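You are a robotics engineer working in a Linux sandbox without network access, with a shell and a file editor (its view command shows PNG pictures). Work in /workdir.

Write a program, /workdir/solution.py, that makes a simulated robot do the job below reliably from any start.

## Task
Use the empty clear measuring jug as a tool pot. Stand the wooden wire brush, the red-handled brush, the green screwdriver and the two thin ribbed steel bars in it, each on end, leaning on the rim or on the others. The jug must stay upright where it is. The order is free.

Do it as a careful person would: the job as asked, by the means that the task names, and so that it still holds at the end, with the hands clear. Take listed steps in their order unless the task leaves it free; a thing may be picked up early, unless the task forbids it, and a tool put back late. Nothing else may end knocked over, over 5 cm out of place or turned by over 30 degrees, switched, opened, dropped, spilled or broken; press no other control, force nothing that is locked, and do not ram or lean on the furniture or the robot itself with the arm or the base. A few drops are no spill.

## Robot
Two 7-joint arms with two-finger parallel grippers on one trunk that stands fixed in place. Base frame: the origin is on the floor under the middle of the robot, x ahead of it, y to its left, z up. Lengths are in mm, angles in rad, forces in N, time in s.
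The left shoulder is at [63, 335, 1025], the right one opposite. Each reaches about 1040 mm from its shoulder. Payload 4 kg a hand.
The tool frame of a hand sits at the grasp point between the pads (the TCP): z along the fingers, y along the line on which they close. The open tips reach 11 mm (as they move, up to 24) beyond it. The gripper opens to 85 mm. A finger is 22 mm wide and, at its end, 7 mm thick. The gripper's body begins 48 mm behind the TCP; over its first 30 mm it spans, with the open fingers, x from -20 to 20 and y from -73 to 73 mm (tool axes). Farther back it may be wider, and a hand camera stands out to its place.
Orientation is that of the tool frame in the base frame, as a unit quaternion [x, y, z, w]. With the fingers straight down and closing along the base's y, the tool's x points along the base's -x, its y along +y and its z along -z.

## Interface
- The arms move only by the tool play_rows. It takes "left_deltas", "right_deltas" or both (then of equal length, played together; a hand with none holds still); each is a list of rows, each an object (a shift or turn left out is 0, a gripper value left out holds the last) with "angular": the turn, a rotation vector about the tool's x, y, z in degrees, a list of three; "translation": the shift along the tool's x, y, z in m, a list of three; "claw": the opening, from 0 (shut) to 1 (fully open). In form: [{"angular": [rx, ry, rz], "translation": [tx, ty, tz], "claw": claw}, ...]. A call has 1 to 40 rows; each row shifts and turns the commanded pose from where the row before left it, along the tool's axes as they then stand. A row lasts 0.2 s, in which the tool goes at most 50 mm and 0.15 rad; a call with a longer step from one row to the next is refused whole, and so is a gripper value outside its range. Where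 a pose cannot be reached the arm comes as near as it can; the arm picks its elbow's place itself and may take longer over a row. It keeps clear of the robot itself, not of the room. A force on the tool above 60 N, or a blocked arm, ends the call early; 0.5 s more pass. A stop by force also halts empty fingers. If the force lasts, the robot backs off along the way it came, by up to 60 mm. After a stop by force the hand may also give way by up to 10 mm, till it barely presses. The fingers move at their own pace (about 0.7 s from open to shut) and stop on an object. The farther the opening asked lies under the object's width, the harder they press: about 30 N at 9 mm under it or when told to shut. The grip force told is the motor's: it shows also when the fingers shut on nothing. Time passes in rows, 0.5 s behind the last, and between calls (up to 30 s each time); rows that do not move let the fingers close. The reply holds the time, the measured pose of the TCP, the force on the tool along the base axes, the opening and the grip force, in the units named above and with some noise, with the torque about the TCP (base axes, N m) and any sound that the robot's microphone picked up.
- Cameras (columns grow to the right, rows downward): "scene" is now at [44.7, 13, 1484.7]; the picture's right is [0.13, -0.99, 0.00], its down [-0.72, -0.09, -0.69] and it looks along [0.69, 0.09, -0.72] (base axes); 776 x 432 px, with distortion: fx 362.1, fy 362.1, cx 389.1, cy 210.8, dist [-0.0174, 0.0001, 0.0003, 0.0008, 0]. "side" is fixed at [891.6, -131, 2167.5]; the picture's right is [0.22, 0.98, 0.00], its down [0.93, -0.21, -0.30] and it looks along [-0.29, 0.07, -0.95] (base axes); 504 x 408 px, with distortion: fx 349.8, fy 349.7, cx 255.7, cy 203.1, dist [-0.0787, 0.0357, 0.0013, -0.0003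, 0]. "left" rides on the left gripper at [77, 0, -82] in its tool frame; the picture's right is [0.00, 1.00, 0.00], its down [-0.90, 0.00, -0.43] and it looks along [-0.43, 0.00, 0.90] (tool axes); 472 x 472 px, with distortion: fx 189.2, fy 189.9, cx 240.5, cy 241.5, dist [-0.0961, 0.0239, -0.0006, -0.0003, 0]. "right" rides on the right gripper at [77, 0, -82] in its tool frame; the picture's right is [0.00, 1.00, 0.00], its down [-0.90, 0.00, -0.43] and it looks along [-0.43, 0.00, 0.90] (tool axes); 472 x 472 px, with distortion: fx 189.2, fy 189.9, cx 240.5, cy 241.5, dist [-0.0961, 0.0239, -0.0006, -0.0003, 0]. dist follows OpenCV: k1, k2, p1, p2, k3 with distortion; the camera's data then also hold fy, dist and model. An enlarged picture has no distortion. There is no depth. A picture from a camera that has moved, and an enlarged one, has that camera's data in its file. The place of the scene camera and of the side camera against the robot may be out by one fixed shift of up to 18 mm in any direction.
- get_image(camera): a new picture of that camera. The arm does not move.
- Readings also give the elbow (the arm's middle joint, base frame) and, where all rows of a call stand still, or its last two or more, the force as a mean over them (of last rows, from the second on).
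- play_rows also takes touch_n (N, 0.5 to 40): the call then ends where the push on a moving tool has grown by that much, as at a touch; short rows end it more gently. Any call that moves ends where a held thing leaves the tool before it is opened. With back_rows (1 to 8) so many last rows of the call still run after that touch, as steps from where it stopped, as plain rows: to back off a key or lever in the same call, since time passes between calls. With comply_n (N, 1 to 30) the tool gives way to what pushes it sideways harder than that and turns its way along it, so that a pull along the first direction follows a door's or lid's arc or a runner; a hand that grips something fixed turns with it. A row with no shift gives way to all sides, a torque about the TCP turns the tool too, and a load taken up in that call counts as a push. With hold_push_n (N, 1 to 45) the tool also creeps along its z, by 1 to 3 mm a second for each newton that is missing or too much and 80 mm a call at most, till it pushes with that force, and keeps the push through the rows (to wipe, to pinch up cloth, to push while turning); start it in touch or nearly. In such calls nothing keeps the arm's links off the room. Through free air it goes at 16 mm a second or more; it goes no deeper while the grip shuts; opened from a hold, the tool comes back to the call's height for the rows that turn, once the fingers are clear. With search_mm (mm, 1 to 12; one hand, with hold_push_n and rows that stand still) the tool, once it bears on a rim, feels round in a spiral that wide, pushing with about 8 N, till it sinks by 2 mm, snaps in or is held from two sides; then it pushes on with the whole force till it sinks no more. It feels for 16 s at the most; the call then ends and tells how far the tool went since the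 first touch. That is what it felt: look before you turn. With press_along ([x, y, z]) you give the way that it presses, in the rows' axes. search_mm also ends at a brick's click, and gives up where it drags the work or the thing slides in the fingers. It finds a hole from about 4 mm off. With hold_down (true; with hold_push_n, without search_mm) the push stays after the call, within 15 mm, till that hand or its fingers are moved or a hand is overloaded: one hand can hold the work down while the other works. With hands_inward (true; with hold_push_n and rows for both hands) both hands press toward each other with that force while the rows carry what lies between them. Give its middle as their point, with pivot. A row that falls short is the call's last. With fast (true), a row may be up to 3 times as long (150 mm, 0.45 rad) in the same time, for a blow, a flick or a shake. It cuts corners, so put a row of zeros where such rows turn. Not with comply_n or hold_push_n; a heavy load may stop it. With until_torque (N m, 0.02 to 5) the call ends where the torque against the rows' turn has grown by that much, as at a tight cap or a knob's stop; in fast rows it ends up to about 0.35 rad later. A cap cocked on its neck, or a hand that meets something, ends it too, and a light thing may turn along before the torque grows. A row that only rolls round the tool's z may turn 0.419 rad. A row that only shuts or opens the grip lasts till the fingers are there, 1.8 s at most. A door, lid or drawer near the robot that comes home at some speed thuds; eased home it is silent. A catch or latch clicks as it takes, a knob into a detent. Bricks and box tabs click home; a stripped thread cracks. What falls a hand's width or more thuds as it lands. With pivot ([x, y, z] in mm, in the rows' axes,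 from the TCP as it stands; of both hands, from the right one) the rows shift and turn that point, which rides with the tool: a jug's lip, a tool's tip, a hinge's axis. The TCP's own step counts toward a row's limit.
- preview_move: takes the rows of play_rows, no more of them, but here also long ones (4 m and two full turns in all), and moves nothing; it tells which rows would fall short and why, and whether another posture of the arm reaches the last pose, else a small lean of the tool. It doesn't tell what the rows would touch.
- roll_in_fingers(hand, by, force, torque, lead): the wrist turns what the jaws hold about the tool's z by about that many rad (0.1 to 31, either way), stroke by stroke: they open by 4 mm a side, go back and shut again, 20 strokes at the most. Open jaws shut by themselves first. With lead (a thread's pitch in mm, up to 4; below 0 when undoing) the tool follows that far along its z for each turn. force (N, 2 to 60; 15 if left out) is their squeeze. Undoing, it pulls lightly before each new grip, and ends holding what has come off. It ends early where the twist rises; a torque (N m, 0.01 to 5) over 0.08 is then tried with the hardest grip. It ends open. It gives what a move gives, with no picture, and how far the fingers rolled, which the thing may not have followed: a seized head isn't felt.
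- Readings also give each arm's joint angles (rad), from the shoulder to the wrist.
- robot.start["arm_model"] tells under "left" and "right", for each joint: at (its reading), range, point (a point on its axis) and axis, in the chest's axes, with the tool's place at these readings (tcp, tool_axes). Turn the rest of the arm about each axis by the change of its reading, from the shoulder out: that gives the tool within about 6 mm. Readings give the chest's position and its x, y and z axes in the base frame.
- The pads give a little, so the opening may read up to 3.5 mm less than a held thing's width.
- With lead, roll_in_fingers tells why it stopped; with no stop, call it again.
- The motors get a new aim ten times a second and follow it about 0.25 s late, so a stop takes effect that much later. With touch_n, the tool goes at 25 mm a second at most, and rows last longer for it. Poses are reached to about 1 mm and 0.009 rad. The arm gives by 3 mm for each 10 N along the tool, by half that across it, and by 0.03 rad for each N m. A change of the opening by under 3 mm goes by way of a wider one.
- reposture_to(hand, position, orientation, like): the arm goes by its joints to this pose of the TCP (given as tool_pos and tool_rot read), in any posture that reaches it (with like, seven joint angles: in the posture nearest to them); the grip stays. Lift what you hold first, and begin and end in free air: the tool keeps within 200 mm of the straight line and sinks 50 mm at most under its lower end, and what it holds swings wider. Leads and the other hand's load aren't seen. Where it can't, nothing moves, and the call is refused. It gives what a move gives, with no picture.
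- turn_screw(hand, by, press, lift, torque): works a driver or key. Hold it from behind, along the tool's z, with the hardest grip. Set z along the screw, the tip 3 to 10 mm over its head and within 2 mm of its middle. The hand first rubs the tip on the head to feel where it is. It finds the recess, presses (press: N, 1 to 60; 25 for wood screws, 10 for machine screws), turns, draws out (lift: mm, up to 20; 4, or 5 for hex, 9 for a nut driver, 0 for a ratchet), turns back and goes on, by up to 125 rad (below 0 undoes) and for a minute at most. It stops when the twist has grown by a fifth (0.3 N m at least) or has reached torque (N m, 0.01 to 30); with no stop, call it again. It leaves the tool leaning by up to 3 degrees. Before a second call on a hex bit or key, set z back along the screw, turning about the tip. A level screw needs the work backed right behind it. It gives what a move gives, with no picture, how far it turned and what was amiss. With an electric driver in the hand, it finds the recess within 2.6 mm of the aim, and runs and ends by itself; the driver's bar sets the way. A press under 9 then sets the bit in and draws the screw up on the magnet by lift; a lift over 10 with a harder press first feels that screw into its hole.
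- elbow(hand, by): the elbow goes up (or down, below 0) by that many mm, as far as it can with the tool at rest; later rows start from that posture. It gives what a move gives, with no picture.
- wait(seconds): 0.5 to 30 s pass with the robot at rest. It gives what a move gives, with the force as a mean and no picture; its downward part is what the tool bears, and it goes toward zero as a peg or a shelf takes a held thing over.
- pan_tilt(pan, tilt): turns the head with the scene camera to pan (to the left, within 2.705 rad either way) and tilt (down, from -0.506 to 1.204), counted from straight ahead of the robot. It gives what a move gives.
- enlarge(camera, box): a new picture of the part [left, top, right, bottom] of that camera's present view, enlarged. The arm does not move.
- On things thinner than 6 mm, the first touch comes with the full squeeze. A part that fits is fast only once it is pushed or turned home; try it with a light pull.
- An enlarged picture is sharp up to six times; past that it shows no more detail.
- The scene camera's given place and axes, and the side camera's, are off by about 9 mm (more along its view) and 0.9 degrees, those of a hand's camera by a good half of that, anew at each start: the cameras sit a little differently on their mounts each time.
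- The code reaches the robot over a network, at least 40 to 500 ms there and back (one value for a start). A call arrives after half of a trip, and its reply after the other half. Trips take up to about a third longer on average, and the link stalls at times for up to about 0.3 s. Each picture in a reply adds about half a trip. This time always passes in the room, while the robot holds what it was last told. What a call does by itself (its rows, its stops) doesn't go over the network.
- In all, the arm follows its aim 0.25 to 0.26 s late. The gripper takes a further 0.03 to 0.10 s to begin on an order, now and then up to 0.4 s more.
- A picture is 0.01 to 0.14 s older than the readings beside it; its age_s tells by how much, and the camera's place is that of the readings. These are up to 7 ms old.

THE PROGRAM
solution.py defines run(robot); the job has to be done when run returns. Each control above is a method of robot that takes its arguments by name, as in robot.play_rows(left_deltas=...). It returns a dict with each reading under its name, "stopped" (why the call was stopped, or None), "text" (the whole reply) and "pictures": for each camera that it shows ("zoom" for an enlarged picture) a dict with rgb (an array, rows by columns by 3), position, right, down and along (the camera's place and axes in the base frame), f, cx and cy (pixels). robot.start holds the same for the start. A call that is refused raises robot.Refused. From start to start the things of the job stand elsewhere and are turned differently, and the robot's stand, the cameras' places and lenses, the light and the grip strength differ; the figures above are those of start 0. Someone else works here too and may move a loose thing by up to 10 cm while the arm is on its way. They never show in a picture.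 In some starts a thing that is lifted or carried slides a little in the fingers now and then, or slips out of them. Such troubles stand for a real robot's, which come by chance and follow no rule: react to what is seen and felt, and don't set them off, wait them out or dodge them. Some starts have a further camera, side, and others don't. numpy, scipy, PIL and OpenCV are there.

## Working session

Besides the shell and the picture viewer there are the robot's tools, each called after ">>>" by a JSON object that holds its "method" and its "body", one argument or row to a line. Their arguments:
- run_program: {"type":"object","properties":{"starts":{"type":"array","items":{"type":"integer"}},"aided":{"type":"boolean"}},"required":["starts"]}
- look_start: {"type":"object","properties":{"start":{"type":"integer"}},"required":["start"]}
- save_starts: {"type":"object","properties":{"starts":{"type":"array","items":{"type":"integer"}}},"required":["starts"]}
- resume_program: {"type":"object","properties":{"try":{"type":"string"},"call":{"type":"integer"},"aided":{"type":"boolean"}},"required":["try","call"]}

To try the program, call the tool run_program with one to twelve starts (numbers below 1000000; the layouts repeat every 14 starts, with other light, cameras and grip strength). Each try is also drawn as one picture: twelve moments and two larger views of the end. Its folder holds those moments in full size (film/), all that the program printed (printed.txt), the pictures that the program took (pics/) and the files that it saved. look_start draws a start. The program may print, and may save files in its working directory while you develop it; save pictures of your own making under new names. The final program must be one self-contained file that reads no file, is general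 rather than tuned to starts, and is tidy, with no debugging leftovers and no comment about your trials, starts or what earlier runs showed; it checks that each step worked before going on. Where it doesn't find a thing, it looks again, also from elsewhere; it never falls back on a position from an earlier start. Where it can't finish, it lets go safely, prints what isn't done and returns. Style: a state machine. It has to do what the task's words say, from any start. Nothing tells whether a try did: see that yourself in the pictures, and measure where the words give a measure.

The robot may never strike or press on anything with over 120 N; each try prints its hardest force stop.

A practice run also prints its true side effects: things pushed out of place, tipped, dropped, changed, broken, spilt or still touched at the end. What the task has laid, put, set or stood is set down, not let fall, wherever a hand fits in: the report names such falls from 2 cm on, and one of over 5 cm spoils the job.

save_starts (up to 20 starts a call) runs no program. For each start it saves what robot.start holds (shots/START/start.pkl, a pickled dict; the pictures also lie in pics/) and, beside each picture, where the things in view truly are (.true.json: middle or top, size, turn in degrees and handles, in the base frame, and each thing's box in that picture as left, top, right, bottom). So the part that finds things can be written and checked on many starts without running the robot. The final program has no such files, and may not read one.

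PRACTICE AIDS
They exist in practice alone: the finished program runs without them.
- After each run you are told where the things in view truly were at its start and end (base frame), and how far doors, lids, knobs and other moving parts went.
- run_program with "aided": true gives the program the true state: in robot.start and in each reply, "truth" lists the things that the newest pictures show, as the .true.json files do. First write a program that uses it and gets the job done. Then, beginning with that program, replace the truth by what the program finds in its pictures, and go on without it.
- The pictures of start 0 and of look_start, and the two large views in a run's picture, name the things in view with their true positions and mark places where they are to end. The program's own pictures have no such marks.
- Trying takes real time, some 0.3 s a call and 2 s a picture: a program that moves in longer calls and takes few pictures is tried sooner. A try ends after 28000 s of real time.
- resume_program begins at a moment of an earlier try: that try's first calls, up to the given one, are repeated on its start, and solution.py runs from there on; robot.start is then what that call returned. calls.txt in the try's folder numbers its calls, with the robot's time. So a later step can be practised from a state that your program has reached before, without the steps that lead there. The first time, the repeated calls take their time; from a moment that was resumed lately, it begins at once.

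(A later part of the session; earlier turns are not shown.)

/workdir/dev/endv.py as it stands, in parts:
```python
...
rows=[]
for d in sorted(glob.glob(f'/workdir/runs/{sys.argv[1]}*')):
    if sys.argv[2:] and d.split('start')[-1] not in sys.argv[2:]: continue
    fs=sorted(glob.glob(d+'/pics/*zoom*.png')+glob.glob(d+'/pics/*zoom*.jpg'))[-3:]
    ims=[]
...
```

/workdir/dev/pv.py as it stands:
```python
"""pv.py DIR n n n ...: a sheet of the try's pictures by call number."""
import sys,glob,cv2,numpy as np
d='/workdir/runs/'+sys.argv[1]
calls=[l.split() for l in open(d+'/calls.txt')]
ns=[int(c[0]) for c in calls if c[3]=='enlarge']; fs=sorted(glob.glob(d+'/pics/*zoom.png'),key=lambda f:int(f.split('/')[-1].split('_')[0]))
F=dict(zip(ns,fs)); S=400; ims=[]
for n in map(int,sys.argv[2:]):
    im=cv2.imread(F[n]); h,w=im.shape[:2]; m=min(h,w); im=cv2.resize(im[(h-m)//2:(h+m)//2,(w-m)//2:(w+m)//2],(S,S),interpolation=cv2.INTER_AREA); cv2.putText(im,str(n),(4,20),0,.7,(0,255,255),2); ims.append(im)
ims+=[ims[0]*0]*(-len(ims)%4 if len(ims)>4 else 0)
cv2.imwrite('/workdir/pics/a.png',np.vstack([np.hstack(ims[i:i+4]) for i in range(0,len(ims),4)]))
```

```bash
cd /workdir/dev; python pv.py 027_start1012 220 221 222 236 237 238 252 253 254 269 270 271; sed -n 130,232p src/20_tools.py
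```

```text
    """For each view: the share of the tool that it could show at this pose, and how well it agrees with the pose."""
    values = np.vstack([contrasts(kind, foot[None], axis[None], view) for view in views])
    seen = ~np.isnan(values)
    return seen.mean(1), np.nansum(values, axis=1) / np.maximum(seen.sum(1), 1)


def agreement(kind, foot, axis, views, share):
    """How well the pose agrees with the best of the views that could show that share of the tool; NaN if none."""
    shares, agreements = sightings(kind, foot, axis, views)
    return max(agreements[shares > share], default=np.nan)


def lying_poses(kind, rows):
    """Rows of (x, y, z of the middle, heading, slope) as feet and axes."""
    axes = heading(rows[:, 3]) * np.cos(rows[:, 4:]) + UP * np.sin(rows[:, 4:])
    return rows[:, :3] - axes * kind.length / 2, axes


def fit_lying(kind, foot, axis, views, level):
    """Improves the pose of a lying tool, which is taken to lie flat and the same way round unless the views say not.

    Returns its foot, its axis and the support for them.
    """
    def score(rows):
        off = np.min([np.abs(rows[:, 2] - level - rest) for rest in kind.rest], axis=0)
        sunk = np.maximum(level - rows[:, 2] + np.abs(rows[:, 4]) * kind.length / 2, 0)
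        odd = 0.006 * off + 0.5 * np.abs(rows[:, 4] - kind.slope) + 0.03 * sunk
        return support(kind, *lying_poses(kind, rows), views) - odd

    stereo = np.ptp([view.position for view in views], axis=0).max() > 100
    row = [*(foot + axis * kind.length / 2), np.arctan2(axis[1], axis[0]), np.arcsin(axis[2])]
    row, _ = refine(score, row, [8, 8, 0, 0.06, 0])
    shifts, reverse = np.array(list(itertools.product(range(-108, 109, 4), (0, 1)))).T
    rows = row + np.column_stack([np.outer(shifts, heading(row[3])), np.pi * reverse, 0 * shifts])
    row = rows[np.argmax(score(rows) - 0.0005 * np.abs(shifts) - 0.08 * reverse)]
    row, value = refine(score, row, [2.5, 2.5, 4 * stereo, 0.015, 0.03 * stereo])
    feet, axes = lying_poses(kind, row[None])
    return feet[0], axes[0], value


def find_lying(kind, views, level, area):
    """Searches the views for a tool that lies within an area of the map; returns its foot and axis, or None."""
    rng = np.random.default_rng(1)
    start, end, look = min(kind.colours, key=lambda part: (part[2] == "steel", part[0] - part[1]))
    guesses = []
    for view, rest in itertools.product(views, kind.rest):
        image = np.nan_to_num(view.looks[look])
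        if look == "steel":
            image = cv2.morphologyEx(image, cv2.MORPH_TOPHAT, view.patch(10, level))
        spots = view.ground(np.argwhere(image > 0.7)[:, ::-1].astype(float), level + rest)
        keep = np.all((spots[:, :2] > Grid.LOW) & (spots[:, :2] < Grid.HIGH), -1) & Grid.at(area, spots)
        if keep.sum() < 15:
            continue
        count = min(12000, 20 * keep.sum())
        axes = heading(rng.uniform(0, 2 * np.pi, count))
        middles = rng.choice(spots[keep], count) + axes * (kind.length / 2 - rng.uniform(start, end, (count, 1)))
        axes = unit(axes + UP * kind.slope)
        feet = middles - axes * kind.length / 2
        best = np.argsort(-support(kind, feet, axes, [view]))[:60]
        guesses.append(np.hstack([feet[best], axes[best]]))
    if not guesses:
        return None
    guesses = np.vstack(guesses)
    guesses = guesses[np.argsort(-support(kind, guesses[:, :3], guesses[:, 3:], views))]
    fits = []
    while len(guesses) and len(fits) < 4:
        fits.append(fit_lying(kind, guesses[0, :3], guesses[0, 3:], views, level))
        guesses = guesses[np.linalg.norm(guesses[:, :3] - guesses[0, :3], axis=1) > 15]
    for foot, axis, _ in sorted(fits, key=lambda fit: -fit[2]):
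        shares, agreements = sightings(kind, foot, axis, views)
        plain = 0.7 if kind is BAR else 0.5
        good = np.minimum(shares, agreements) > 0.45
        witnesses = {tuple(view.position.round(-1)) for view in itertools.compress(views, good)}
        if (len(witnesses) > 1 and shares.max() > plain and np.average(agreements, weights=shares) > plain
                and Grid.at(area, foot + axis * kind.balance)):
            return foot, axis
    return None


def fit_held(hold, p, R, views, wide):
    """The hold as the views show it, after any sliding or swivelling between the pads; wide allows for much of it."""
    kind, s = hold.tool.kind, -hold.foot @ hold.axis
    grip = hold.foot + s * hold.axis

    def poses(rows):
        axes = unit(turn(np.outer(rows[:, 1], (0, 1, 0))) @ hold.axis + np.outer(rows[:, 2], (0, 1, 0)))
        return grip + rows[:, 3:] @ np.eye(3)[1:] - axes * (s + rows[:, :1]), axes

    def score(rows):
        feet, axes = poses(rows)
        return support(kind, p + feet @ R.T, axes @ R.T, views) - np.abs(rows) @ [0.002, 0.15, 1.5, 0.02, 0.01]

    fits = []
    for swivels, handicap in ((3, 0), (50, 0.2))[:1 + wide]:
        rows = np.array([(slide, 0.03 * swivel, 0, 0, 0)
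                         for slide in range(-48, 49, 4) for swivel in range(-swivels, swivels + 1)])
        row, value = refine(score, rows[score(rows).argmax()], [4, 0.025, 0.012, 1, 3], rounds=10)
        fits.append((value - handicap, *poses(row[None])))
    _, feet, axes = max(fits, key=lambda fit: fit[0])
    seen = agreement(kind, p + R @ feet[0], R @ axes[0], views, 0.3) > 0.45
    return replace(hold, foot=feet[0], axis=axes[0]) if seen else hold
```

View /workdir/pics/a.png

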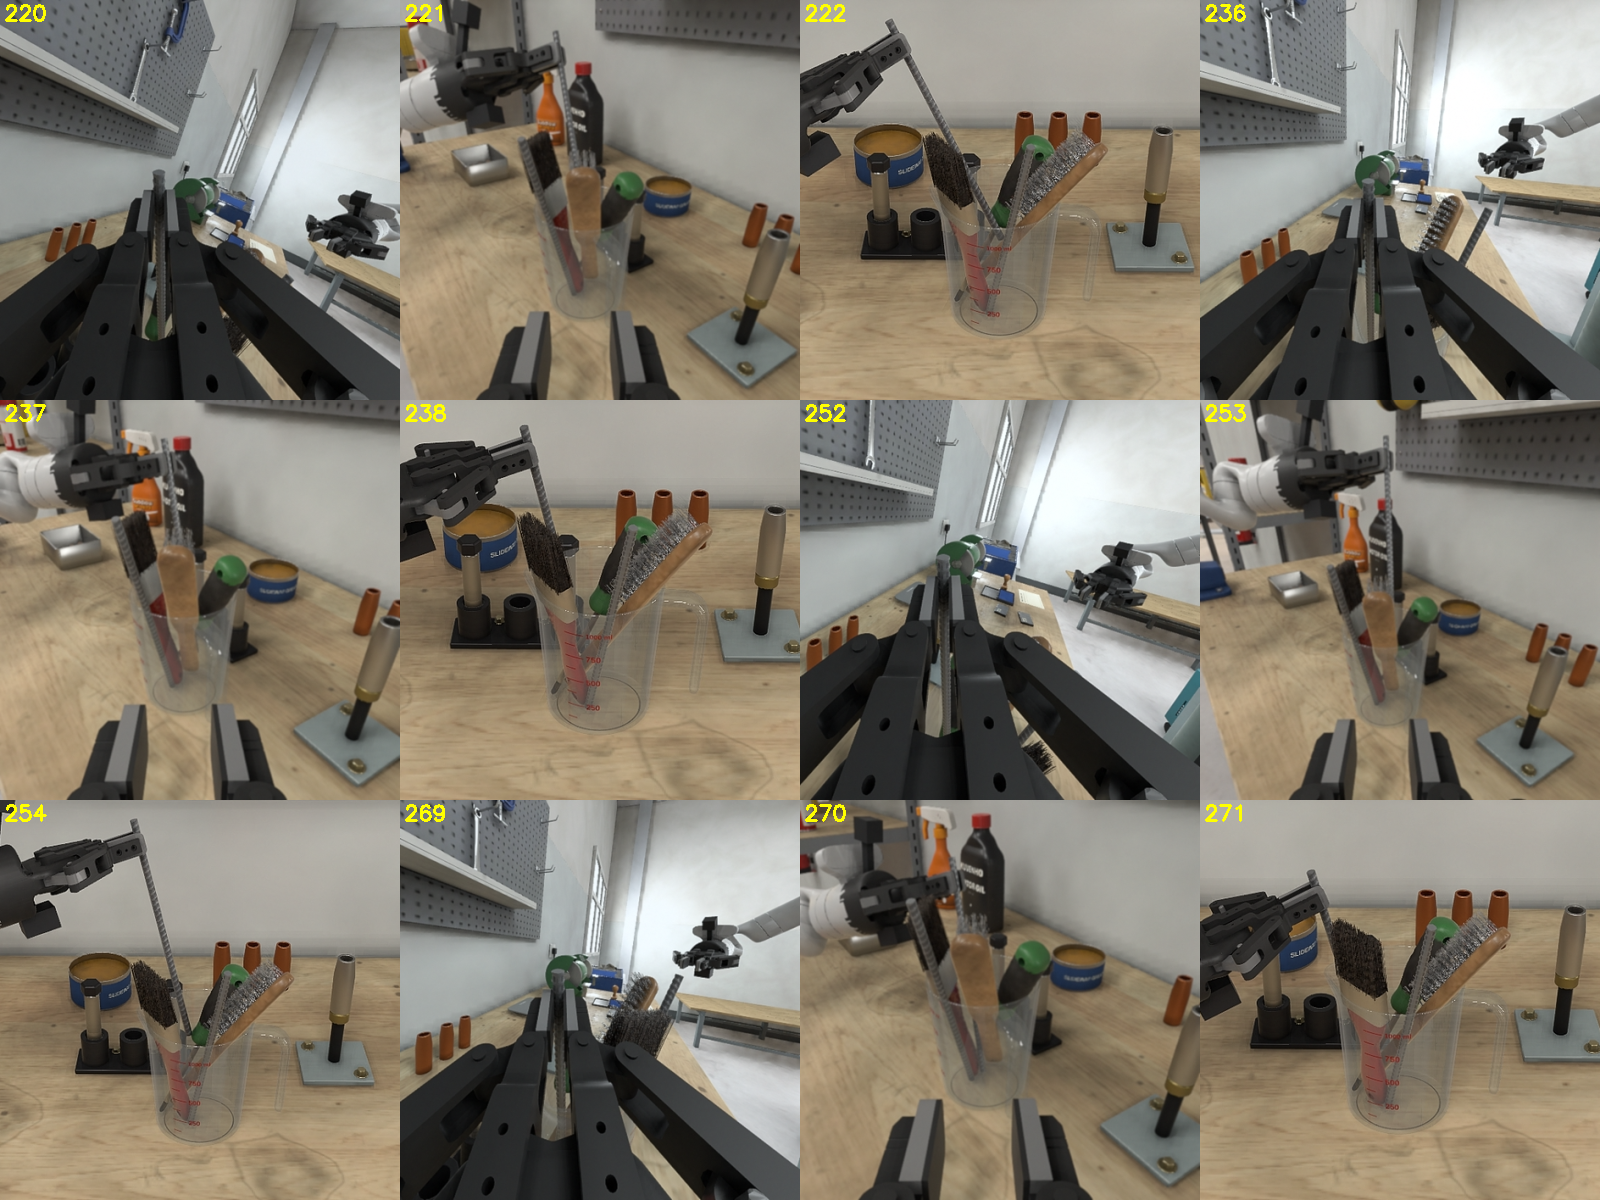

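```bash
cd /workdir/dev; cp sol.py ../solution.py; cp sol.py sol029.py; diff sol027.py sol029.py
```

```text
1686c1686
<                 or not body.slide(hand, p - UP * (height + 8), R, step=1.2, touch=2.5)):
---
>                 or not body.slide(hand, p - UP * (height + 14), R, step=1.2, touch=2.5)):
1722c1722
<                    or body.slide(hand, p - UP * (height + 6) * (height < 9), R, step=1.2, touch=2.5))
---
>                    or body.slide(hand, p - UP * (height + 14) * (height < 9), R, step=1.2, touch=2.5))
```

>>> {"method": "run_program", "body": {
  "starts": [28000,28001,28002,28003,28004,28005,28006,28007,28008,28009,28010,28011]
}}

```text
start 28000: the program ran to its end; ended at 450 s after 223 calls; force stops 0; side effects: none; picture: runs/029_start28000/film.png
truly, at the start (base frame, mm): wire brush middle [728.0, -376.0, 920.0], turned 155.0 degrees; measuring jug middle [716.0, 77.0, 972.0], turned 2.0 degrees; grease brush middle [573.0, 475.0, 908.0], turned -80.0 degrees; cross screwdriver middle [817.0, 412.0, 915.0], turned 173.0 degrees; ribbed cross bar middle [649.0, -255.0, 904.0], turned 178.0 degrees; ribbed cross bar middle [603.0, -165.0, 904.0], turned 10.0 degrees
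truly, at the end (base frame, mm): wire brush middle [693.0, 53.0, 1026.0], turned -130.0 degrees; measuring jug middle [716.0, 77.0, 972.0], turned 2.0 degrees; grease brush middle [698.0, 116.0, 1014.0], turned 116.0 degrees; cross screwdriver middle [706.0, 78.0, 994.0], turned 158.0 degrees; ribbed cross bar middle [668.0, 70.0, 1006.0], turned 174.0 degrees; ribbed cross bar middle [727.0, 34.0, 1028.0], turned -65.0 degrees; spattered gas nozzle middle [848.0, -140.0, 1022.0], turned 0.0 degrees; rebar offcut middle [735.0, 560.0, 912.0], turned -93.0 degrees; rebar offcut middle [757.0, 560.0, 912.0], turned -91.0 degrees; offcut tin middle [768.0, 560.0, 925.0], turned -90.0 degrees; rebar offcut middle [779.0, 560.0, 912.0], turned -89.0 degrees; steel test coupon middle [628.0, -500.0, 905.0], turned -80.0 degrees; bending pin middle [848.0, 170.0, 965.0], turned 0.0 degrees; left workbench drawer middle [695.0, 404.0, 778.0], slid to 0.0 (shut 0.0, open 415.0); rebar offcut middle [801.0, 560.0, 912.0], turned -87.0 degrees; steel test coupon middle [718.0, -500.0, 905.0], turned -97.0 degrees
truly, parts that move: left workbench drawer slides from 0 (shut) to 415 (open) mm: 0 at the start, 0 to 0 on the way, 0 at the end; vice jaw slides from 0 (shut) to 80 (open) mm: -0 at the start, -0 to -0 on the way, -0 at the end; vice screw bar turns from 0 (shut) to 200 (open) degrees: -0 at the start, -0 to -0 on the way, -0 at the end; parts scale tare button slides from 0 (shut) to 2 (open) mm: -0 at the start, -0 to -0 on the way, -0 at the end; right workbench drawer slides from 0 (shut) to 415 (open) mm: 0 at the start, 0 to 0 on the way, 0 at the end
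All five tools stand in the jug.

start 28001: the program ran to its end; ended at 614 s after 271 calls; force stops 0; side effects: none; picture: runs/029_start28001/film.png
truly, at the start (base frame, mm): wire brush middle [657.0, -339.0, 920.0], turned -161.0 degrees; measuring jug middle [572.0, 6.0, 972.0], turned 140.0 degrees; grease brush middle [616.0, 473.0, 908.0], turned 102.0 degrees; cross screwdriver middle [810.0, 248.0, 915.0], turned 4.0 degrees; ribbed cross bar middle [697.0, -234.0, 904.0], turned 168.0 degrees; ribbed cross bar middle [656.0, -158.0, 904.0], turned 170.0 degrees
truly, at the end (base frame, mm): wire brush middle [555.0, -13.0, 1026.0], turned -179.0 degrees; measuring jug middle [569.0, 5.0, 972.0], turned 136.0 degrees; grease brush middle [555.0, 19.0, 1011.0], turned 114.0 degrees; cross screwdriver middle [601.0, -21.0, 1000.0], turned 123.0 degrees; ribbed cross bar middle [580.0, -56.0, 1029.0], turned -105.0 degrees; ribbed cross bar middle [612.0, 30.0, 1026.0], turned 63.0 degrees; steel test coupon middle [628.0, -500.0, 905.0], turned -80.0 degrees
truly, parts that move: left workbench drawer slides from 0 (shut) to 415 (open) mm: 0 at the start, 0 to 0 on the way, 0 at the end; vice jaw slides from 0 (shut) to 80 (open) mm: -0 at the start, -0 to -0 on the way, -0 at the end; vice screw bar turns from 0 (shut) to 200 (open) degrees: -0 at the start, -0 to -0 on the way, -0 at the end; parts scale tare button slides from 0 (shut) to 2 (open) mm: -0 at the start, -0 to -0 on the way, -0 at the end; right workbench drawer slides from 0 (shut) to 415 (open) mm: 0 at the start, 0 to 0 on the way, 0 at the end; bench grinder switch turns from -7 (shut) to 7 (open) degrees: -7 at the start, -7 to -7 on the way, -7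 at the end
The red-handled brush didn't reach the jug's floor.
The red-handled brush didn't reach the jug's floor.
The steel bar didn't reach the jug's floor.
All five tools stand in the jug.

start 28002: the program ran to its end; ended at 497 s after 229 calls; force stops 0; side effects: none; picture: runs/029_start28002/film.png
truly, at the start (base frame, mm): wire brush middle [589.0, -485.0, 920.0], turned -79.0 degrees; measuring jug middle [713.0, 125.0, 972.0], turned 170.0 degrees; grease brush middle [681.0, 442.0, 908.0], turned -62.0 degrees; cross screwdriver middle [710.0, 276.0, 915.0], turned 165.0 degrees; ribbed cross bar middle [754.0, -309.0, 904.0], turned 121.0 degrees; ribbed cross bar middle [677.0, -109.0, 904.0], turned 175.0 degrees
truly, at the end (base frame, mm): wire brush middle [704.0, 96.0, 1037.0], turned -131.0 degrees; measuring jug middle [712.0, 127.0, 972.0], turned 173.0 degrees; grease brush middle [710.0, 158.0, 1012.0], turned 117.0 degrees; cross screwdriver middle [746.0, 104.0, 1005.0], turned 132.0 degrees; ribbed cross bar middle [701.0, 134.0, 1009.0], turned 170.0 degrees; ribbed cross bar middle [695.0, 114.0, 1013.0], turned -170.0 degrees; spattered gas nozzle middle [898.0, -140.0, 1022.0], turned 0.0 degrees; rebar offcut middle [785.0, 560.0, 912.0], turned -93.0 degrees; rebar offcut middle [807.0, 560.0, 912.0], turned -91.0 degrees; offcut tin middle [818.0, 560.0, 925.0], turned -90.0 degrees; rebar offcut middle [829.0, 560.0, 912.0], turned -89.0 degrees; vice jaw middle [558.0, 760.0, 970.0], slid to -0.0 (shut 0.0, open 80.0); rebar offcut middle [851.0, 560.0, 912.0], turned -87.0 degrees; left workbench drawer middle [745.0, 404.0, 778.0], slid to 0.0 (shut 0.0, open 415.0); vice screw bar middle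 [483.0, 760.0, 946.0], turned to -0.0 degrees (shut 0.0, open 200.0); bending pin middle [898.0, 70.0, 965.0], turned 0.0 degrees
truly, parts that move: left workbench drawer slides from 0 (shut) to 415 (open) mm: 0 at the start, 0 to 0 on the way, 0 at the end; vice jaw slides from 0 (shut) to 80 (open) mm: -0 at the start, -0 to -0 on the way, -0 at the end; vice screw bar turns from 0 (shut) to 200 (open) degrees: -0 at the start, -0 to -0 on the way, -0 at the end; parts scale tare button slides from 0 (shut) to 2 (open) mm: -0 at the start, -0 to -0 on the way, -0 at the end; right workbench drawer slides from 0 (shut) to 415 (open) mm: 0 at the start, 0 to 0 on the way, 0 at the end; bench grinder switch turns from -7 (shut) to 7 (open) degrees: -7 at the start, -7 to -7 on the way, -7 at the end
The green screwdriver couldn't be gripped there.
All five tools stand in the jug.

start 28003: the program ran to its end; ended at 447 s after 206 calls; force stops 0; side effects: none; picture: runs/029_start28003/film.png
truly, at the start (base frame, mm): wire brush middle [669.0, -465.0, 920.0], turned -178.0 degrees; measuring jug middle [696.0, 44.0, 972.0], turned 35.0 degrees; grease brush middle [694.0, 316.0, 908.0], turned 84.0 degrees; cross screwdriver middle [813.0, 310.0, 915.0], turned 93.0 degrees; ribbed cross bar middle [721.0, -390.0, 904.0], turned -177.0 degrees; ribbed cross bar middle [668.0, -114.0, 904.0], turned -163.0 degrees
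truly, at the end (base frame, mm): wire brush middle [661.0, 8.0, 1033.0], turned -121.0 degrees; measuring jug middle [696.0, 44.0, 972.0], turned 35.0 degrees; grease brush middle [669.0, 72.0, 1013.0], turned 107.0 degrees; cross screwdriver middle [709.0, 49.0, 1004.0], turned 157.0 degrees; ribbed cross bar middle [661.0, 50.0, 1009.0], turned 154.0 degrees; ribbed cross bar middle [697.0, -9.0, 1026.0], turned -74.0 degrees; spattered gas nozzle middle [898.0, -190.0, 1022.0], turned 0.0 degrees; rebar offcut middle [785.0, 510.0, 912.0], turned -93.0 degrees; rebar offcut middle [807.0, 510.0, 912.0], turned -91.0 degrees; steel test coupon middle [678.0, -550.0, 905.0], turned -80.0 degrees; offcut tin middle [818.0, 510.0, 925.0], turned -90.0 degrees; left workbench drawer middle [745.0, 354.0, 778.0], slid to 0.0 (shut 0.0, open 415.0); vice jaw middle [558.0, 710.0, 970.0], slid to -0.0 (shut 0.0, open 80.0); rebar offcut middle [829.0, 510.0, 912.0], turned -89.0 degrees
truly, parts that move: left workbench drawer slides from 0 (shut) to 415 (open) mm: 0 at the start, 0 to 0 on the way, 0 at the end; vice jaw slides from 0 (shut) to 80 (open) mm: -0 at the start, -0 to -0 on the way, -0 at the end; vice screw bar turns from 0 (shut) to 200 (open) degrees: -0 at the start, -0 to -0 on the way, -0 at the end; right workbench drawer slides from 0 (shut) to 415 (open) mm: 0 at the start, 0 to 0 on the way, 0 at the end; bench grinder switch turns from -7 (shut) to 7 (open) degrees: -7 at the start, -7 to -7 on the way, -7 at the end; parts scale tare button slides from 0 (shut) to 2 (open) mm: -0 at the start, -0 to -0 on the way, -0 at the end
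All five tools stand in the jug.

start 28004: the program ran to its end; ended at 457 s after 225 calls; force stops 0; side effects: none; picture: runs/029_start28004/film.png
truly, at the start (base frame, mm): wire brush middle [651.0, -405.0, 920.0], turned 165.0 degrees; measuring jug middle [785.0, -27.0, 972.0], turned -101.0 degrees; grease brush middle [682.0, 349.0, 908.0], turned -23.0 degrees; cross screwdriver middle [605.0, 8.0, 915.0], turned -101.0 degrees; ribbed cross bar middle [638.0, -271.0, 904.0], turned 170.0 degrees; ribbed cross bar middle [680.0, 3.0, 904.0], turned -94.0 degrees
truly, at the end (base frame, mm): wire brush middle [768.0, -46.0, 1038.0], turned -113.0 degrees; measuring jug middle [784.0, -27.0, 972.0], turned -102.0 degrees; grease brush middle [767.0, 21.0, 1013.0], turned 125.0 degrees; cross screwdriver middle [809.0, -13.0, 1002.0], turned 170.0 degrees; ribbed cross bar middle [759.0, -20.0, 1009.0], turned 176.0 degrees; ribbed cross bar middle [801.0, 29.0, 1013.0], turned -88.0 degrees; spattered gas nozzle middle [898.0, -190.0, 1022.0], turned 0.0 degrees; bending pin middle [898.0, 120.0, 965.0], turned 0.0 degrees; steel test coupon middle [678.0, -550.0, 905.0], turned -80.0 degrees; rebar offcut middle [785.0, 510.0, 912.0], turned -93.0 degrees; steel test coupon middle [768.0, -550.0, 905.0], turned -97.0 degrees; rebar offcut middle [807.0, 510.0, 912.0], turned -91.0 degrees; offcut tin middle [818.0, 510.0, 925.0], turned -90.0 degrees; left workbench drawer middle [745.0, 354.0, 778.0], slid to 0.0 (shut 0.0, open 415.0); rebar offcut middle [829.0, 510.0, 912.0], turned -89.0 degrees; bending pin middle [898.0, 20.0, 965.0], turned 0.0 degrees
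truly, parts that move: left workbench drawer slides from 0 (shut) to 415 (open) mm: 0 at the start, 0 to 0 on the way, 0 at the end; vice jaw slides from 0 (shut) to 80 (open) mm: -0 at the start, -0 to -0 on the way, -0 at the end; vice screw bar turns from 0 (shut) to 200 (open) degrees: -0 at the start, -0 to -0 on the way, -0 at the end; right workbench drawer slides from 0 (shut) to 415 (open) mm: 0 at the start, 0 to 0 on the way, 0 at the end; parts scale tare button slides from 0 (shut) to 2 (open) mm: -0 at the start, -0 to -0 on the way, -0 at the end
All five tools stand in the jug.

start 28005: the program ran to its end; ended at 578 s after 271 calls; force stops 0; side effects: none; picture: runs/029_start28005/film.png
truly, at the start (base frame, mm): wire brush middle [665.0, -380.0, 920.0], turned -2.0 degrees; measuring jug middle [663.0, 1.0, 972.0], turned 124.0 degrees; grease brush middle [584.0, 255.0, 908.0], turned 94.0 degrees; cross screwdriver middle [821.0, 279.0, 915.0], turned 137.0 degrees; ribbed cross bar middle [738.0, -168.0, 904.0], turned 168.0 degrees; ribbed cross bar middle [700.0, -120.0, 904.0], turned 0.0 degrees
truly, at the end (base frame, mm): wire brush middle [655.0, -28.0, 1026.0], turned -137.0 degrees; measuring jug middle [661.0, 3.0, 972.0], turned 127.0 degrees; grease brush middle [651.0, 23.0, 1012.0], turned 130.0 degrees; cross screwdriver middle [695.0, -16.0, 995.0], turned 103.0 degrees; ribbed cross bar middle [667.0, -58.0, 1027.0], turned -90.0 degrees; ribbed cross bar middle [622.0, -8.0, 1026.0], turned 16.0 degrees; steel test coupon middle [678.0, -500.0, 905.0], turned -80.0 degrees; steel test coupon middle [768.0, -500.0, 905.0], turned -97.0 degrees; spattered gas nozzle middle [898.0,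 -140.0, 1022.0], turned 0.0 degrees; bending pin middle [898.0, 170.0, 965.0], turned 0.0 degrees
truly, parts that move: left workbench drawer slides from 0 (shut) to 415 (open) mm: 0 at the start, 0 to 0 on the way, 0 at the end; vice jaw slides from 0 (shut) to 80 (open) mm: -0 at the start, -0 to -0 on the way, -0 at the end; vice screw bar turns from 0 (shut) to 200 (open) degrees: -0 at the start, -0 to -0 on the way, -0 at the end; parts scale tare button slides from 0 (shut) to 2 (open) mm: -0 at the start, -0 to -0 on the way, -0 at the end; right workbench drawer slides from 0 (shut) to 415 (open) mm: 0 at the start, 0 to 0 on the way, 0 at the end; bench grinder switch turns from -7 (shut) to 7 (open) degrees: -7 at the start, -7 to -7 on the way, -7 at the end; bench grinder wheels turns from 0 (shut) to 180 (open) degrees: 0 at the start, 0 to 0 on the way, 0 at the end
All five tools stand in the jug.

start 28006: the program ran to its end; ended at 480 s after 218 calls; force stops 0; side effects: none; picture: runs/029_start28006/film.png
truly, at the start (base frame, mm): wire brush middle [652.0, -175.0, 920.0], turned 176.0 degrees; measuring jug middle [729.0, 6.0, 972.0], turned -4.0 degrees; grease brush middle [717.0, 319.0, 908.0], turned -18.0 degrees; cross screwdriver middle [553.0, 224.0, 915.0], turned 80.0 degrees; ribbed cross bar middle [625.0, -370.0, 904.0], turned 153.0 degrees; ribbed cross bar middle [650.0, -120.0, 904.0], turned 0.0 degrees
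truly, at the end (base frame, mm): wire brush middle [700.0, -10.0, 1025.0], turned -134.0 degrees; measuring jug middle [728.0, 6.0, 972.0], turned -3.0 degrees; grease brush middle [691.0, 41.0, 1013.0], turned 153.0 degrees; cross screwdriver middle [732.0, 2.0, 995.0], turned 105.0 degrees; ribbed cross bar middle [664.0, 11.0, 1018.0], turned -178.0 degrees; ribbed cross bar middle [713.0, -31.0, 1017.0], turned 84.0 degrees; steel test coupon middle [628.0, -500.0, 905.0], turned -80.0 degrees; spattered gas nozzle middle [848.0, -140.0, 1022.0], turned 0.0 degrees; bending pin middle [848.0, 170.0, 965.0], turned 0.0 degrees; steel test coupon middle [718.0, -500.0, 905.0], turned -97.0 degrees; bending pin middle [848.0, 70.0, 965.0], turned 0.0 degrees; rebar offcut middle [735.0, 560.0, 912.0], turned -93.0 degrees; left workbench drawer middle [695.0, 404.0, 778.0], slid to 0.0 (shut 0.0, open 415.0); rebar offcut middle [757.0, 560.0, 912.0], turned -91.0 degrees; right workbench drawer middle [695.0, -404.0, 778.0], slid to 0.0 (shut 0.0, open 415.0); offcut tin middle [768.0, 560.0, 925.0], turned -90.0 degrees
truly, parts that move: left workbench drawer slides from 0 (shut) to 415 (open) mm: 0 at the start, 0 to 0 on the way, 0 at the end; vice jaw slides from 0 (shut) to 80 (open) mm: -0 at the start, -0 to -0 on the way, -0 at the end; vice screw bar turns from 0 (shut) to 200 (open) degrees: -0 at the start, -0 to -0 on the way, -0 at the end; parts scale tare button slides from 0 (shut) to 2 (open) mm: -0 at the start, -0 to -0 on the way, -0 at the end; right workbench drawer slides from 0 (shut) to 415 (open) mm: 0 at the start, 0 to 0 on the way, 0 at the end
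All five tools stand in the jug.

start 28007: the program ran to its end; ended at 456 s after 216 calls; force stops 0; side effects: none; picture: runs/029_start28007/film.png
truly, at the start (base frame, mm): wire brush middle [722.0, -362.0, 920.0], turned 166.0 degrees; measuring jug middle [694.0, 84.0, 972.0], turned 95.0 degrees; grease brush middle [651.0, 369.0, 908.0], turned 77.0 degrees; cross screwdriver middle [869.0, 280.0, 915.0], turned 52.0 degrees; ribbed cross bar middle [672.0, -232.0, 904.0], turned 10.0 degrees; ribbed cross bar middle [641.0, -107.0, 904.0], turned 14.0 degrees
truly, at the end (base frame, mm): wire brush middle [691.0, 51.0, 1025.0], turned -122.0 degrees; measuring jug middle [692.0, 91.0, 972.0], turned 102.0 degrees; grease brush middle [678.0, 73.0, 1008.0], turned -123.0 degrees; cross screwdriver middle [715.0, 74.0, 996.0], turned 105.0 degrees; ribbed cross bar middle [710.0, 109.0, 1013.0], turned -157.0 degrees; ribbed cross bar middle [653.0, 101.0, 1026.0], turned -55.0 degrees; rebar offcut middle [785.0, 510.0, 912.0], turned -93.0 degrees; spattered gas nozzle middle [898.0, -190.0, 1022.0], turned 0.0 degrees; rebar offcut middle [807.0, 510.0, 912.0], turned -91.0 degrees; vice jaw middle [558.0, 710.0, 970.0], slid to -0.0 (shut 0.0, open 80.0); offcut tin middle [818.0, 510.0, 925.0], turned -90.0 degrees; rebar offcut middle [829.0, 510.0, 912.0], turned -89.0 degrees; vice screw bar middle [483.0, 710.0, 946.0], turned to -0.0 degrees (shut 0.0, open 200.0); left workbench drawer middle [745.0, 354.0, 778.0], slid to 0.0 (shut 0.0, open 415.0); rebar offcut middle [851.0, 510.0, 912.0], turned -87.0 degrees
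truly, parts that move: left workbench drawer slides from 0 (shut) to 415 (open) mm: 0 at the start, 0 to 0 on the way, 0 at the end; vice jaw slides from 0 (shut) to 80 (open) mm: -0 at the start, -0 to -0 on the way, -0 at the end; vice screw bar turns from 0 (shut) to 200 (open) degrees: -0 at the start, -0 to -0 on the way, -0 at the end; right workbench drawer slides from 0 (shut) to 415 (open) mm: 0 at the start, 0 to 0 on the way, 0 at the end; parts scale tare button slides from 0 (shut) to 2 (open) mm: -0 at the start, -0 to -0 on the way, -0 at the end
All five tools stand in the jug.

start 28008: the program ran to its end; ended at 437 s after 210 calls; force stops 0; side effects: none; picture: runs/029_start28008/film.png
truly, at the start (base frame, mm): wire brush middle [750.0, -414.0, 920.0], turned 171.0 degrees; measuring jug middle [744.0, -7.0, 972.0], turned 81.0 degrees; grease brush middle [842.0, 309.0, 908.0], turned 169.0 degrees; cross screwdriver middle [703.0, 151.0, 915.0], turned -13.0 degrees; ribbed cross bar middle [832.0, -258.0, 904.0], turned 170.0 degrees; ribbed cross bar middle [656.0, -147.0, 904.0], turned -172.0 degrees
truly, at the end (base frame, mm): wire brush middle [725.0, -38.0, 1025.0], turned -146.0 degrees; measuring jug middle [743.0, -6.0, 972.0], turned 79.0 degrees; grease brush middle [720.0, 11.0, 1012.0], turned 130.0 degrees; cross screwdriver middle [757.0, -26.0, 996.0], turned 89.0 degrees; ribbed cross bar middle [729.0, -71.0, 1020.0], turned -98.0 degrees; ribbed cross bar middle [693.0, -12.0, 1026.0], turned 150.0 degrees; spattered gas nozzle middle [898.0, -190.0, 1022.0], turned 0.0 degrees; steel test coupon middle [678.0, -550.0, 905.0], turned -80.0 degrees; bending pin middle [898.0, 120.0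, 965.0], turned 0.0 degrees; steel test coupon middle [768.0, -550.0, 905.0], turned -97.0 degrees; rebar offcut middle [785.0, 510.0, 912.0], turned -93.0 degrees; rebar offcut middle [807.0, 510.0, 912.0], turned -91.0 degrees; left workbench drawer middle [745.0, 354.0, 778.0], slid to 0.0 (shut 0.0, open 415.0); offcut tin middle [818.0, 510.0, 925.0], turned -90.0 degrees; rebar offcut middle [829.0, 510.0, 912.0], turned -89.0 degrees; bending pin middle [898.0, 20.0, 965.0], turned 0.0 degrees
truly, parts that move: left workbench drawer slides from 0 (shut) to 415 (open) mm: 0 at the start, 0 to 0 on the way, 0 at the end; vice jaw slides from 0 (shut) to 80 (open) mm: -0 at the start, -0 to -0 on the way, -0 at the end; vice screw bar turns from 0 (shut) to 200 (open) degrees: -0 at the start, -0 to -0 on the way, -0 at the end; right workbench drawer slides from 0 (shut) to 415 (open) mm: 0 at the start, 0 to 0 on the way, 0 at the end; parts scale tare button slides from 0 (shut) to 2 (open) mm: -0 at the start, -0 to -0 on the way, -0 at the end
All five tools stand in the jug.

start 28009: the program ran to its end; ended at 691 s after 299 calls; force stops 0; side effects: none; picture: runs/029_start28009/film.png
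truly, at the start (base frame, mm): wire brush middle [807.0, -369.0, 920.0], turned 30.0 degrees; measuring jug middle [785.0, 50.0, 972.0], turned 0.0 degrees; grease brush middle [703.0, 457.0, 908.0], turned 48.0 degrees; cross screwdriver middle [725.0, 196.0, 915.0], turned -26.0 degrees; ribbed cross bar middle [651.0, -184.0, 904.0], turned 86.0 degrees; ribbed cross bar middle [816.0, -140.0, 904.0], turned -149.0 degrees
truly, at the end (base frame, mm): wire brush middle [748.0, 21.0, 1037.0], turned -127.0 degrees; measuring jug middle [785.0, 50.0, 972.0], turned 0.0 degrees; grease brush middle [755.0, 86.0, 1013.0], turned 113.0 degrees; cross screwdriver middle [786.0, 33.0, 1003.0], turned 133.0 degrees; ribbed cross bar middle [715.0, 58.0, 1027.0], turned -22.0 degrees; ribbed cross bar middle [740.0, 48.0, 1007.0], turned -164.0 degrees; spattered gas nozzle middle [948.0, -140.0, 1022.0], turned 0.0 degrees; steel test coupon middle [728.0, -500.0, 905.0], turned -80.0 degrees; rebar offcut middle [835.0, 560.0, 912.0], turned -93.0 degrees; bending pin middle [948.0, 170.0, 965.0], turned 0.0 degrees; rebar offcut middle [857.0, 560.0, 912.0], turned -91.0 degrees; left workbench drawer middle [795.0, 404.0, 778.0], slid to 0.0 (shut 0.0, open 415.0); offcut tin middle [868.0, 560.0, 925.0], turned -90.0 degrees; steel test coupon middle [818.0, -500.0, 905.0], turned -97.0 degrees; rebar offcut middle [879.0, 560.0, 912.0], turned -89.0 degrees
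truly, parts that move: vice jaw slides from 0 (shut) to 80 (open) mm: -0 at the start, -0 to -0 on the way, -0 at the end; vice screw bar turns from 0 (shut) to 200 (open) degrees: -0 at the start, -0 to -0 on the way, -0 at the end; parts scale tare button slides from 0 (shut) to 2 (open) mm: -0 at the start, -0 to -0 on the way, -0 at the end; left workbench drawer slides from 0 (shut) to 415 (open) mm: 0 at the start, 0 to 0 on the way, 0 at the end; right workbench drawer slides from 0 (shut) to 415 (open) mm: 0 at the start, 0 to 0 on the way, 0 at the end; bench grinder switch turns from -7 (shut) to 7 (open) degrees: -7 at the start, -7 to -7 on the way, -7 at the end; bench grinder wheels turns from 0 (shut) to 180 (open) degrees: 0 at the start, 0 to 0 on the way, 0 at the end
The green screwdriver couldn't be gripped there.
All five tools stand in the jug.

start 28010: the program ran to its end; ended at 554 s after 269 calls; force stops 0; side effects: none; picture: runs/029_start28010/film.png
truly, at the start (base frame, mm): wire brush middle [759.0, -321.0, 920.0], turned 176.0 degrees; measuring jug middle [621.0, -118.0, 972.0], turned -14.0 degrees; grease brush middle [840.0, 321.0, 908.0], turned 9.0 degrees; cross screwdriver middle [626.0, 169.0, 915.0], turned 5.0 degrees; ribbed cross bar middle [749.0, -418.0, 904.0], turned 8.0 degrees; ribbed cross bar middle [727.0, -264.0, 904.0], turned -179.0 degrees
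truly, at the end (base frame, mm): wire brush middle [600.0, -136.0, 1024.0], turned -115.0 degrees; measuring jug middle [621.0, -118.0, 972.0], turned -14.0 degrees; grease brush middle [583.0, -111.0, 1009.0], turned -110.0 degrees; cross screwdriver middle [634.0, -119.0, 1004.0], turned 160.0 degrees; ribbed cross bar middle [638.0, -151.0, 1027.0], turned 137.0 degrees; ribbed cross bar middle [616.0, -87.0, 1010.0], turned -133.0 degrees; steel test coupon middle [678.0, -500.0, 905.0], turned -80.0 degrees; steel test coupon middle [768.0, -500.0, 905.0], turned -97.0 degrees; bending pin middle [898.0, 170.0, 965.0], turned 0.0 degrees
truly, parts that move: left workbench drawer slides from 0 (shut) to 415 (open) mm: 0 at the start, 0 to 0 on the way, 0 at the end; vice jaw slides from 0 (shut) to 80 (open) mm: -0 at the start, -0 to -0 on the way, -0 at the end; vice screw bar turns from 0 (shut) to 200 (open) degrees: -0 at the start, -0 to -0 on the way, -0 at the end; parts scale tare button slides from 0 (shut) to 2 (open) mm: -0 at the start, -0 to -0 on the way, -0 at the end; right workbench drawer slides from 0 (shut) to 415 (open) mm: 0 at the start, 0 to 0 on the way, 0 at the end; bench grinder switch turns from -7 (shut) to 7 (open) degrees: -7 at the start, -7 to -7 on the way, -7 at the end
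All five tools stand in the jug.

start 28011: the program ran to its end; ended at 682 s after 284 calls; force stops 0; side effects: none; picture: runs/029_start28011/film.png
truly, at the start (base frame, mm): wire brush middle [736.0, -381.0, 920.0], turned 169.0 degrees; measuring jug middle [680.0, 149.0, 972.0], turned 146.0 degrees; grease brush middle [706.0, 553.0, 908.0], turned -101.0 degrees; cross screwdriver middle [837.0, 354.0, 915.0], turned 156.0 degrees; ribbed cross bar middle [728.0, -235.0, 904.0], turned 14.0 degrees; ribbed cross bar middle [729.0, 14.0, 904.0], turned -4.0 degrees
truly, at the end (base frame, mm): wire brush middle [671.0, 115.0, 1035.0], turned -117.0 degrees; measuring jug middle [675.0, 153.0, 972.0], turned 152.0 degrees; grease brush middle [667.0, 177.0, 1012.0], turned 130.0 degrees; cross screwdriver middle [718.0, 136.0, 1004.0], turned 176.0 degrees; ribbed cross bar middle [735.0, 118.0, 1022.0], turned 164.0 degrees; ribbed cross bar middle [661.0, 146.0, 1009.0], turned 9.0 degrees; rebar offcut middle [785.0, 560.0, 912.0], turned -93.0 degrees; vice jaw middle [558.0, 760.0, 970.0], slid to -0.0 (shut 0.0, open 80.0); spattered gas nozzle middle [898.0, -140.0, 1022.0], turned 0.0 degrees; vice screw bar middle [483.0, 760.0, 946.0], turned to -0.0 degrees (shut 0.0, open 200.0); rebar offcut middle [807.0, 560.0, 912.0], turned -91.0 degrees; offcut tin middle [818.0, 560.0, 925.0], turned -90.0 degrees; rebar offcut middle [829.0, 560.0, 912.0], turned -89.0 degrees; rebar offcut middle [851.0, 560.0, 912.0], turned -87.0 degrees; left workbench drawer middle [745.0, 404.0, 778.0], slid to 0.0 (shut 0.0, open 415.0)
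truly, parts that move: left workbench drawer slides from 0 (shut) to 415 (open) mm: 0 at the start, 0 to 0 on the way, 0 at the end; vice jaw slides from 0 (shut) to 80 (open) mm: -0 at the start, -0 to -0 on the way, -0 at the end; vice screw bar turns from 0 (shut) to 200 (open) degrees: -0 at the start, -0 to -0 on the way, -0 at the end; parts scale tare button slides from 0 (shut) to 2 (open) mm: -0 at the start, -0 to -0 on the way, -0 at the end; right workbench drawer slides from 0 (shut) to 415 (open) mm: 0 at the start, 0 to 0 on the way, 0 at the end
The steel bar didn't reach the jug's floor.
All five tools stand in the jug.
```

```bash
cd /workdir/dev; cat > endw.py <<'EOF'
"""endw.py RUN: the last head-camera picture of each try."""
import sys,glob,cv2,numpy as np
ims=[]
for d in sorted(glob.glob(f'/workdir/runs/{sys.argv[1]}*')):
    im=cv2.imread(sorted(glob.glob(d+'/pics/*zoom*.png'),key=lambda f:int(f.split('/')[-1].split('_')[0]))[-1]); h,w=im.shape[:2]; m=min(h,w)
    im=cv2.resize(im[(h-m)//2:(h+m)//2,(w-m)//2:(w+m)//2],(300,300),interpolation=cv2.INTER_AREA); cv2.putText(im,d.split('start')[-1],(4,18),0,.6,(0,255,255),2); ims.append(im)
ims+=[ims[0]*0]*(-len(ims)%4)
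cv2.imwrite('/workdir/pics/a.png',np.vstack([np.hstack(ims[i:i+4]) for i in range(0,len(ims),4)]))
EOF
python endw.py 029
```

```text
(no output)
```

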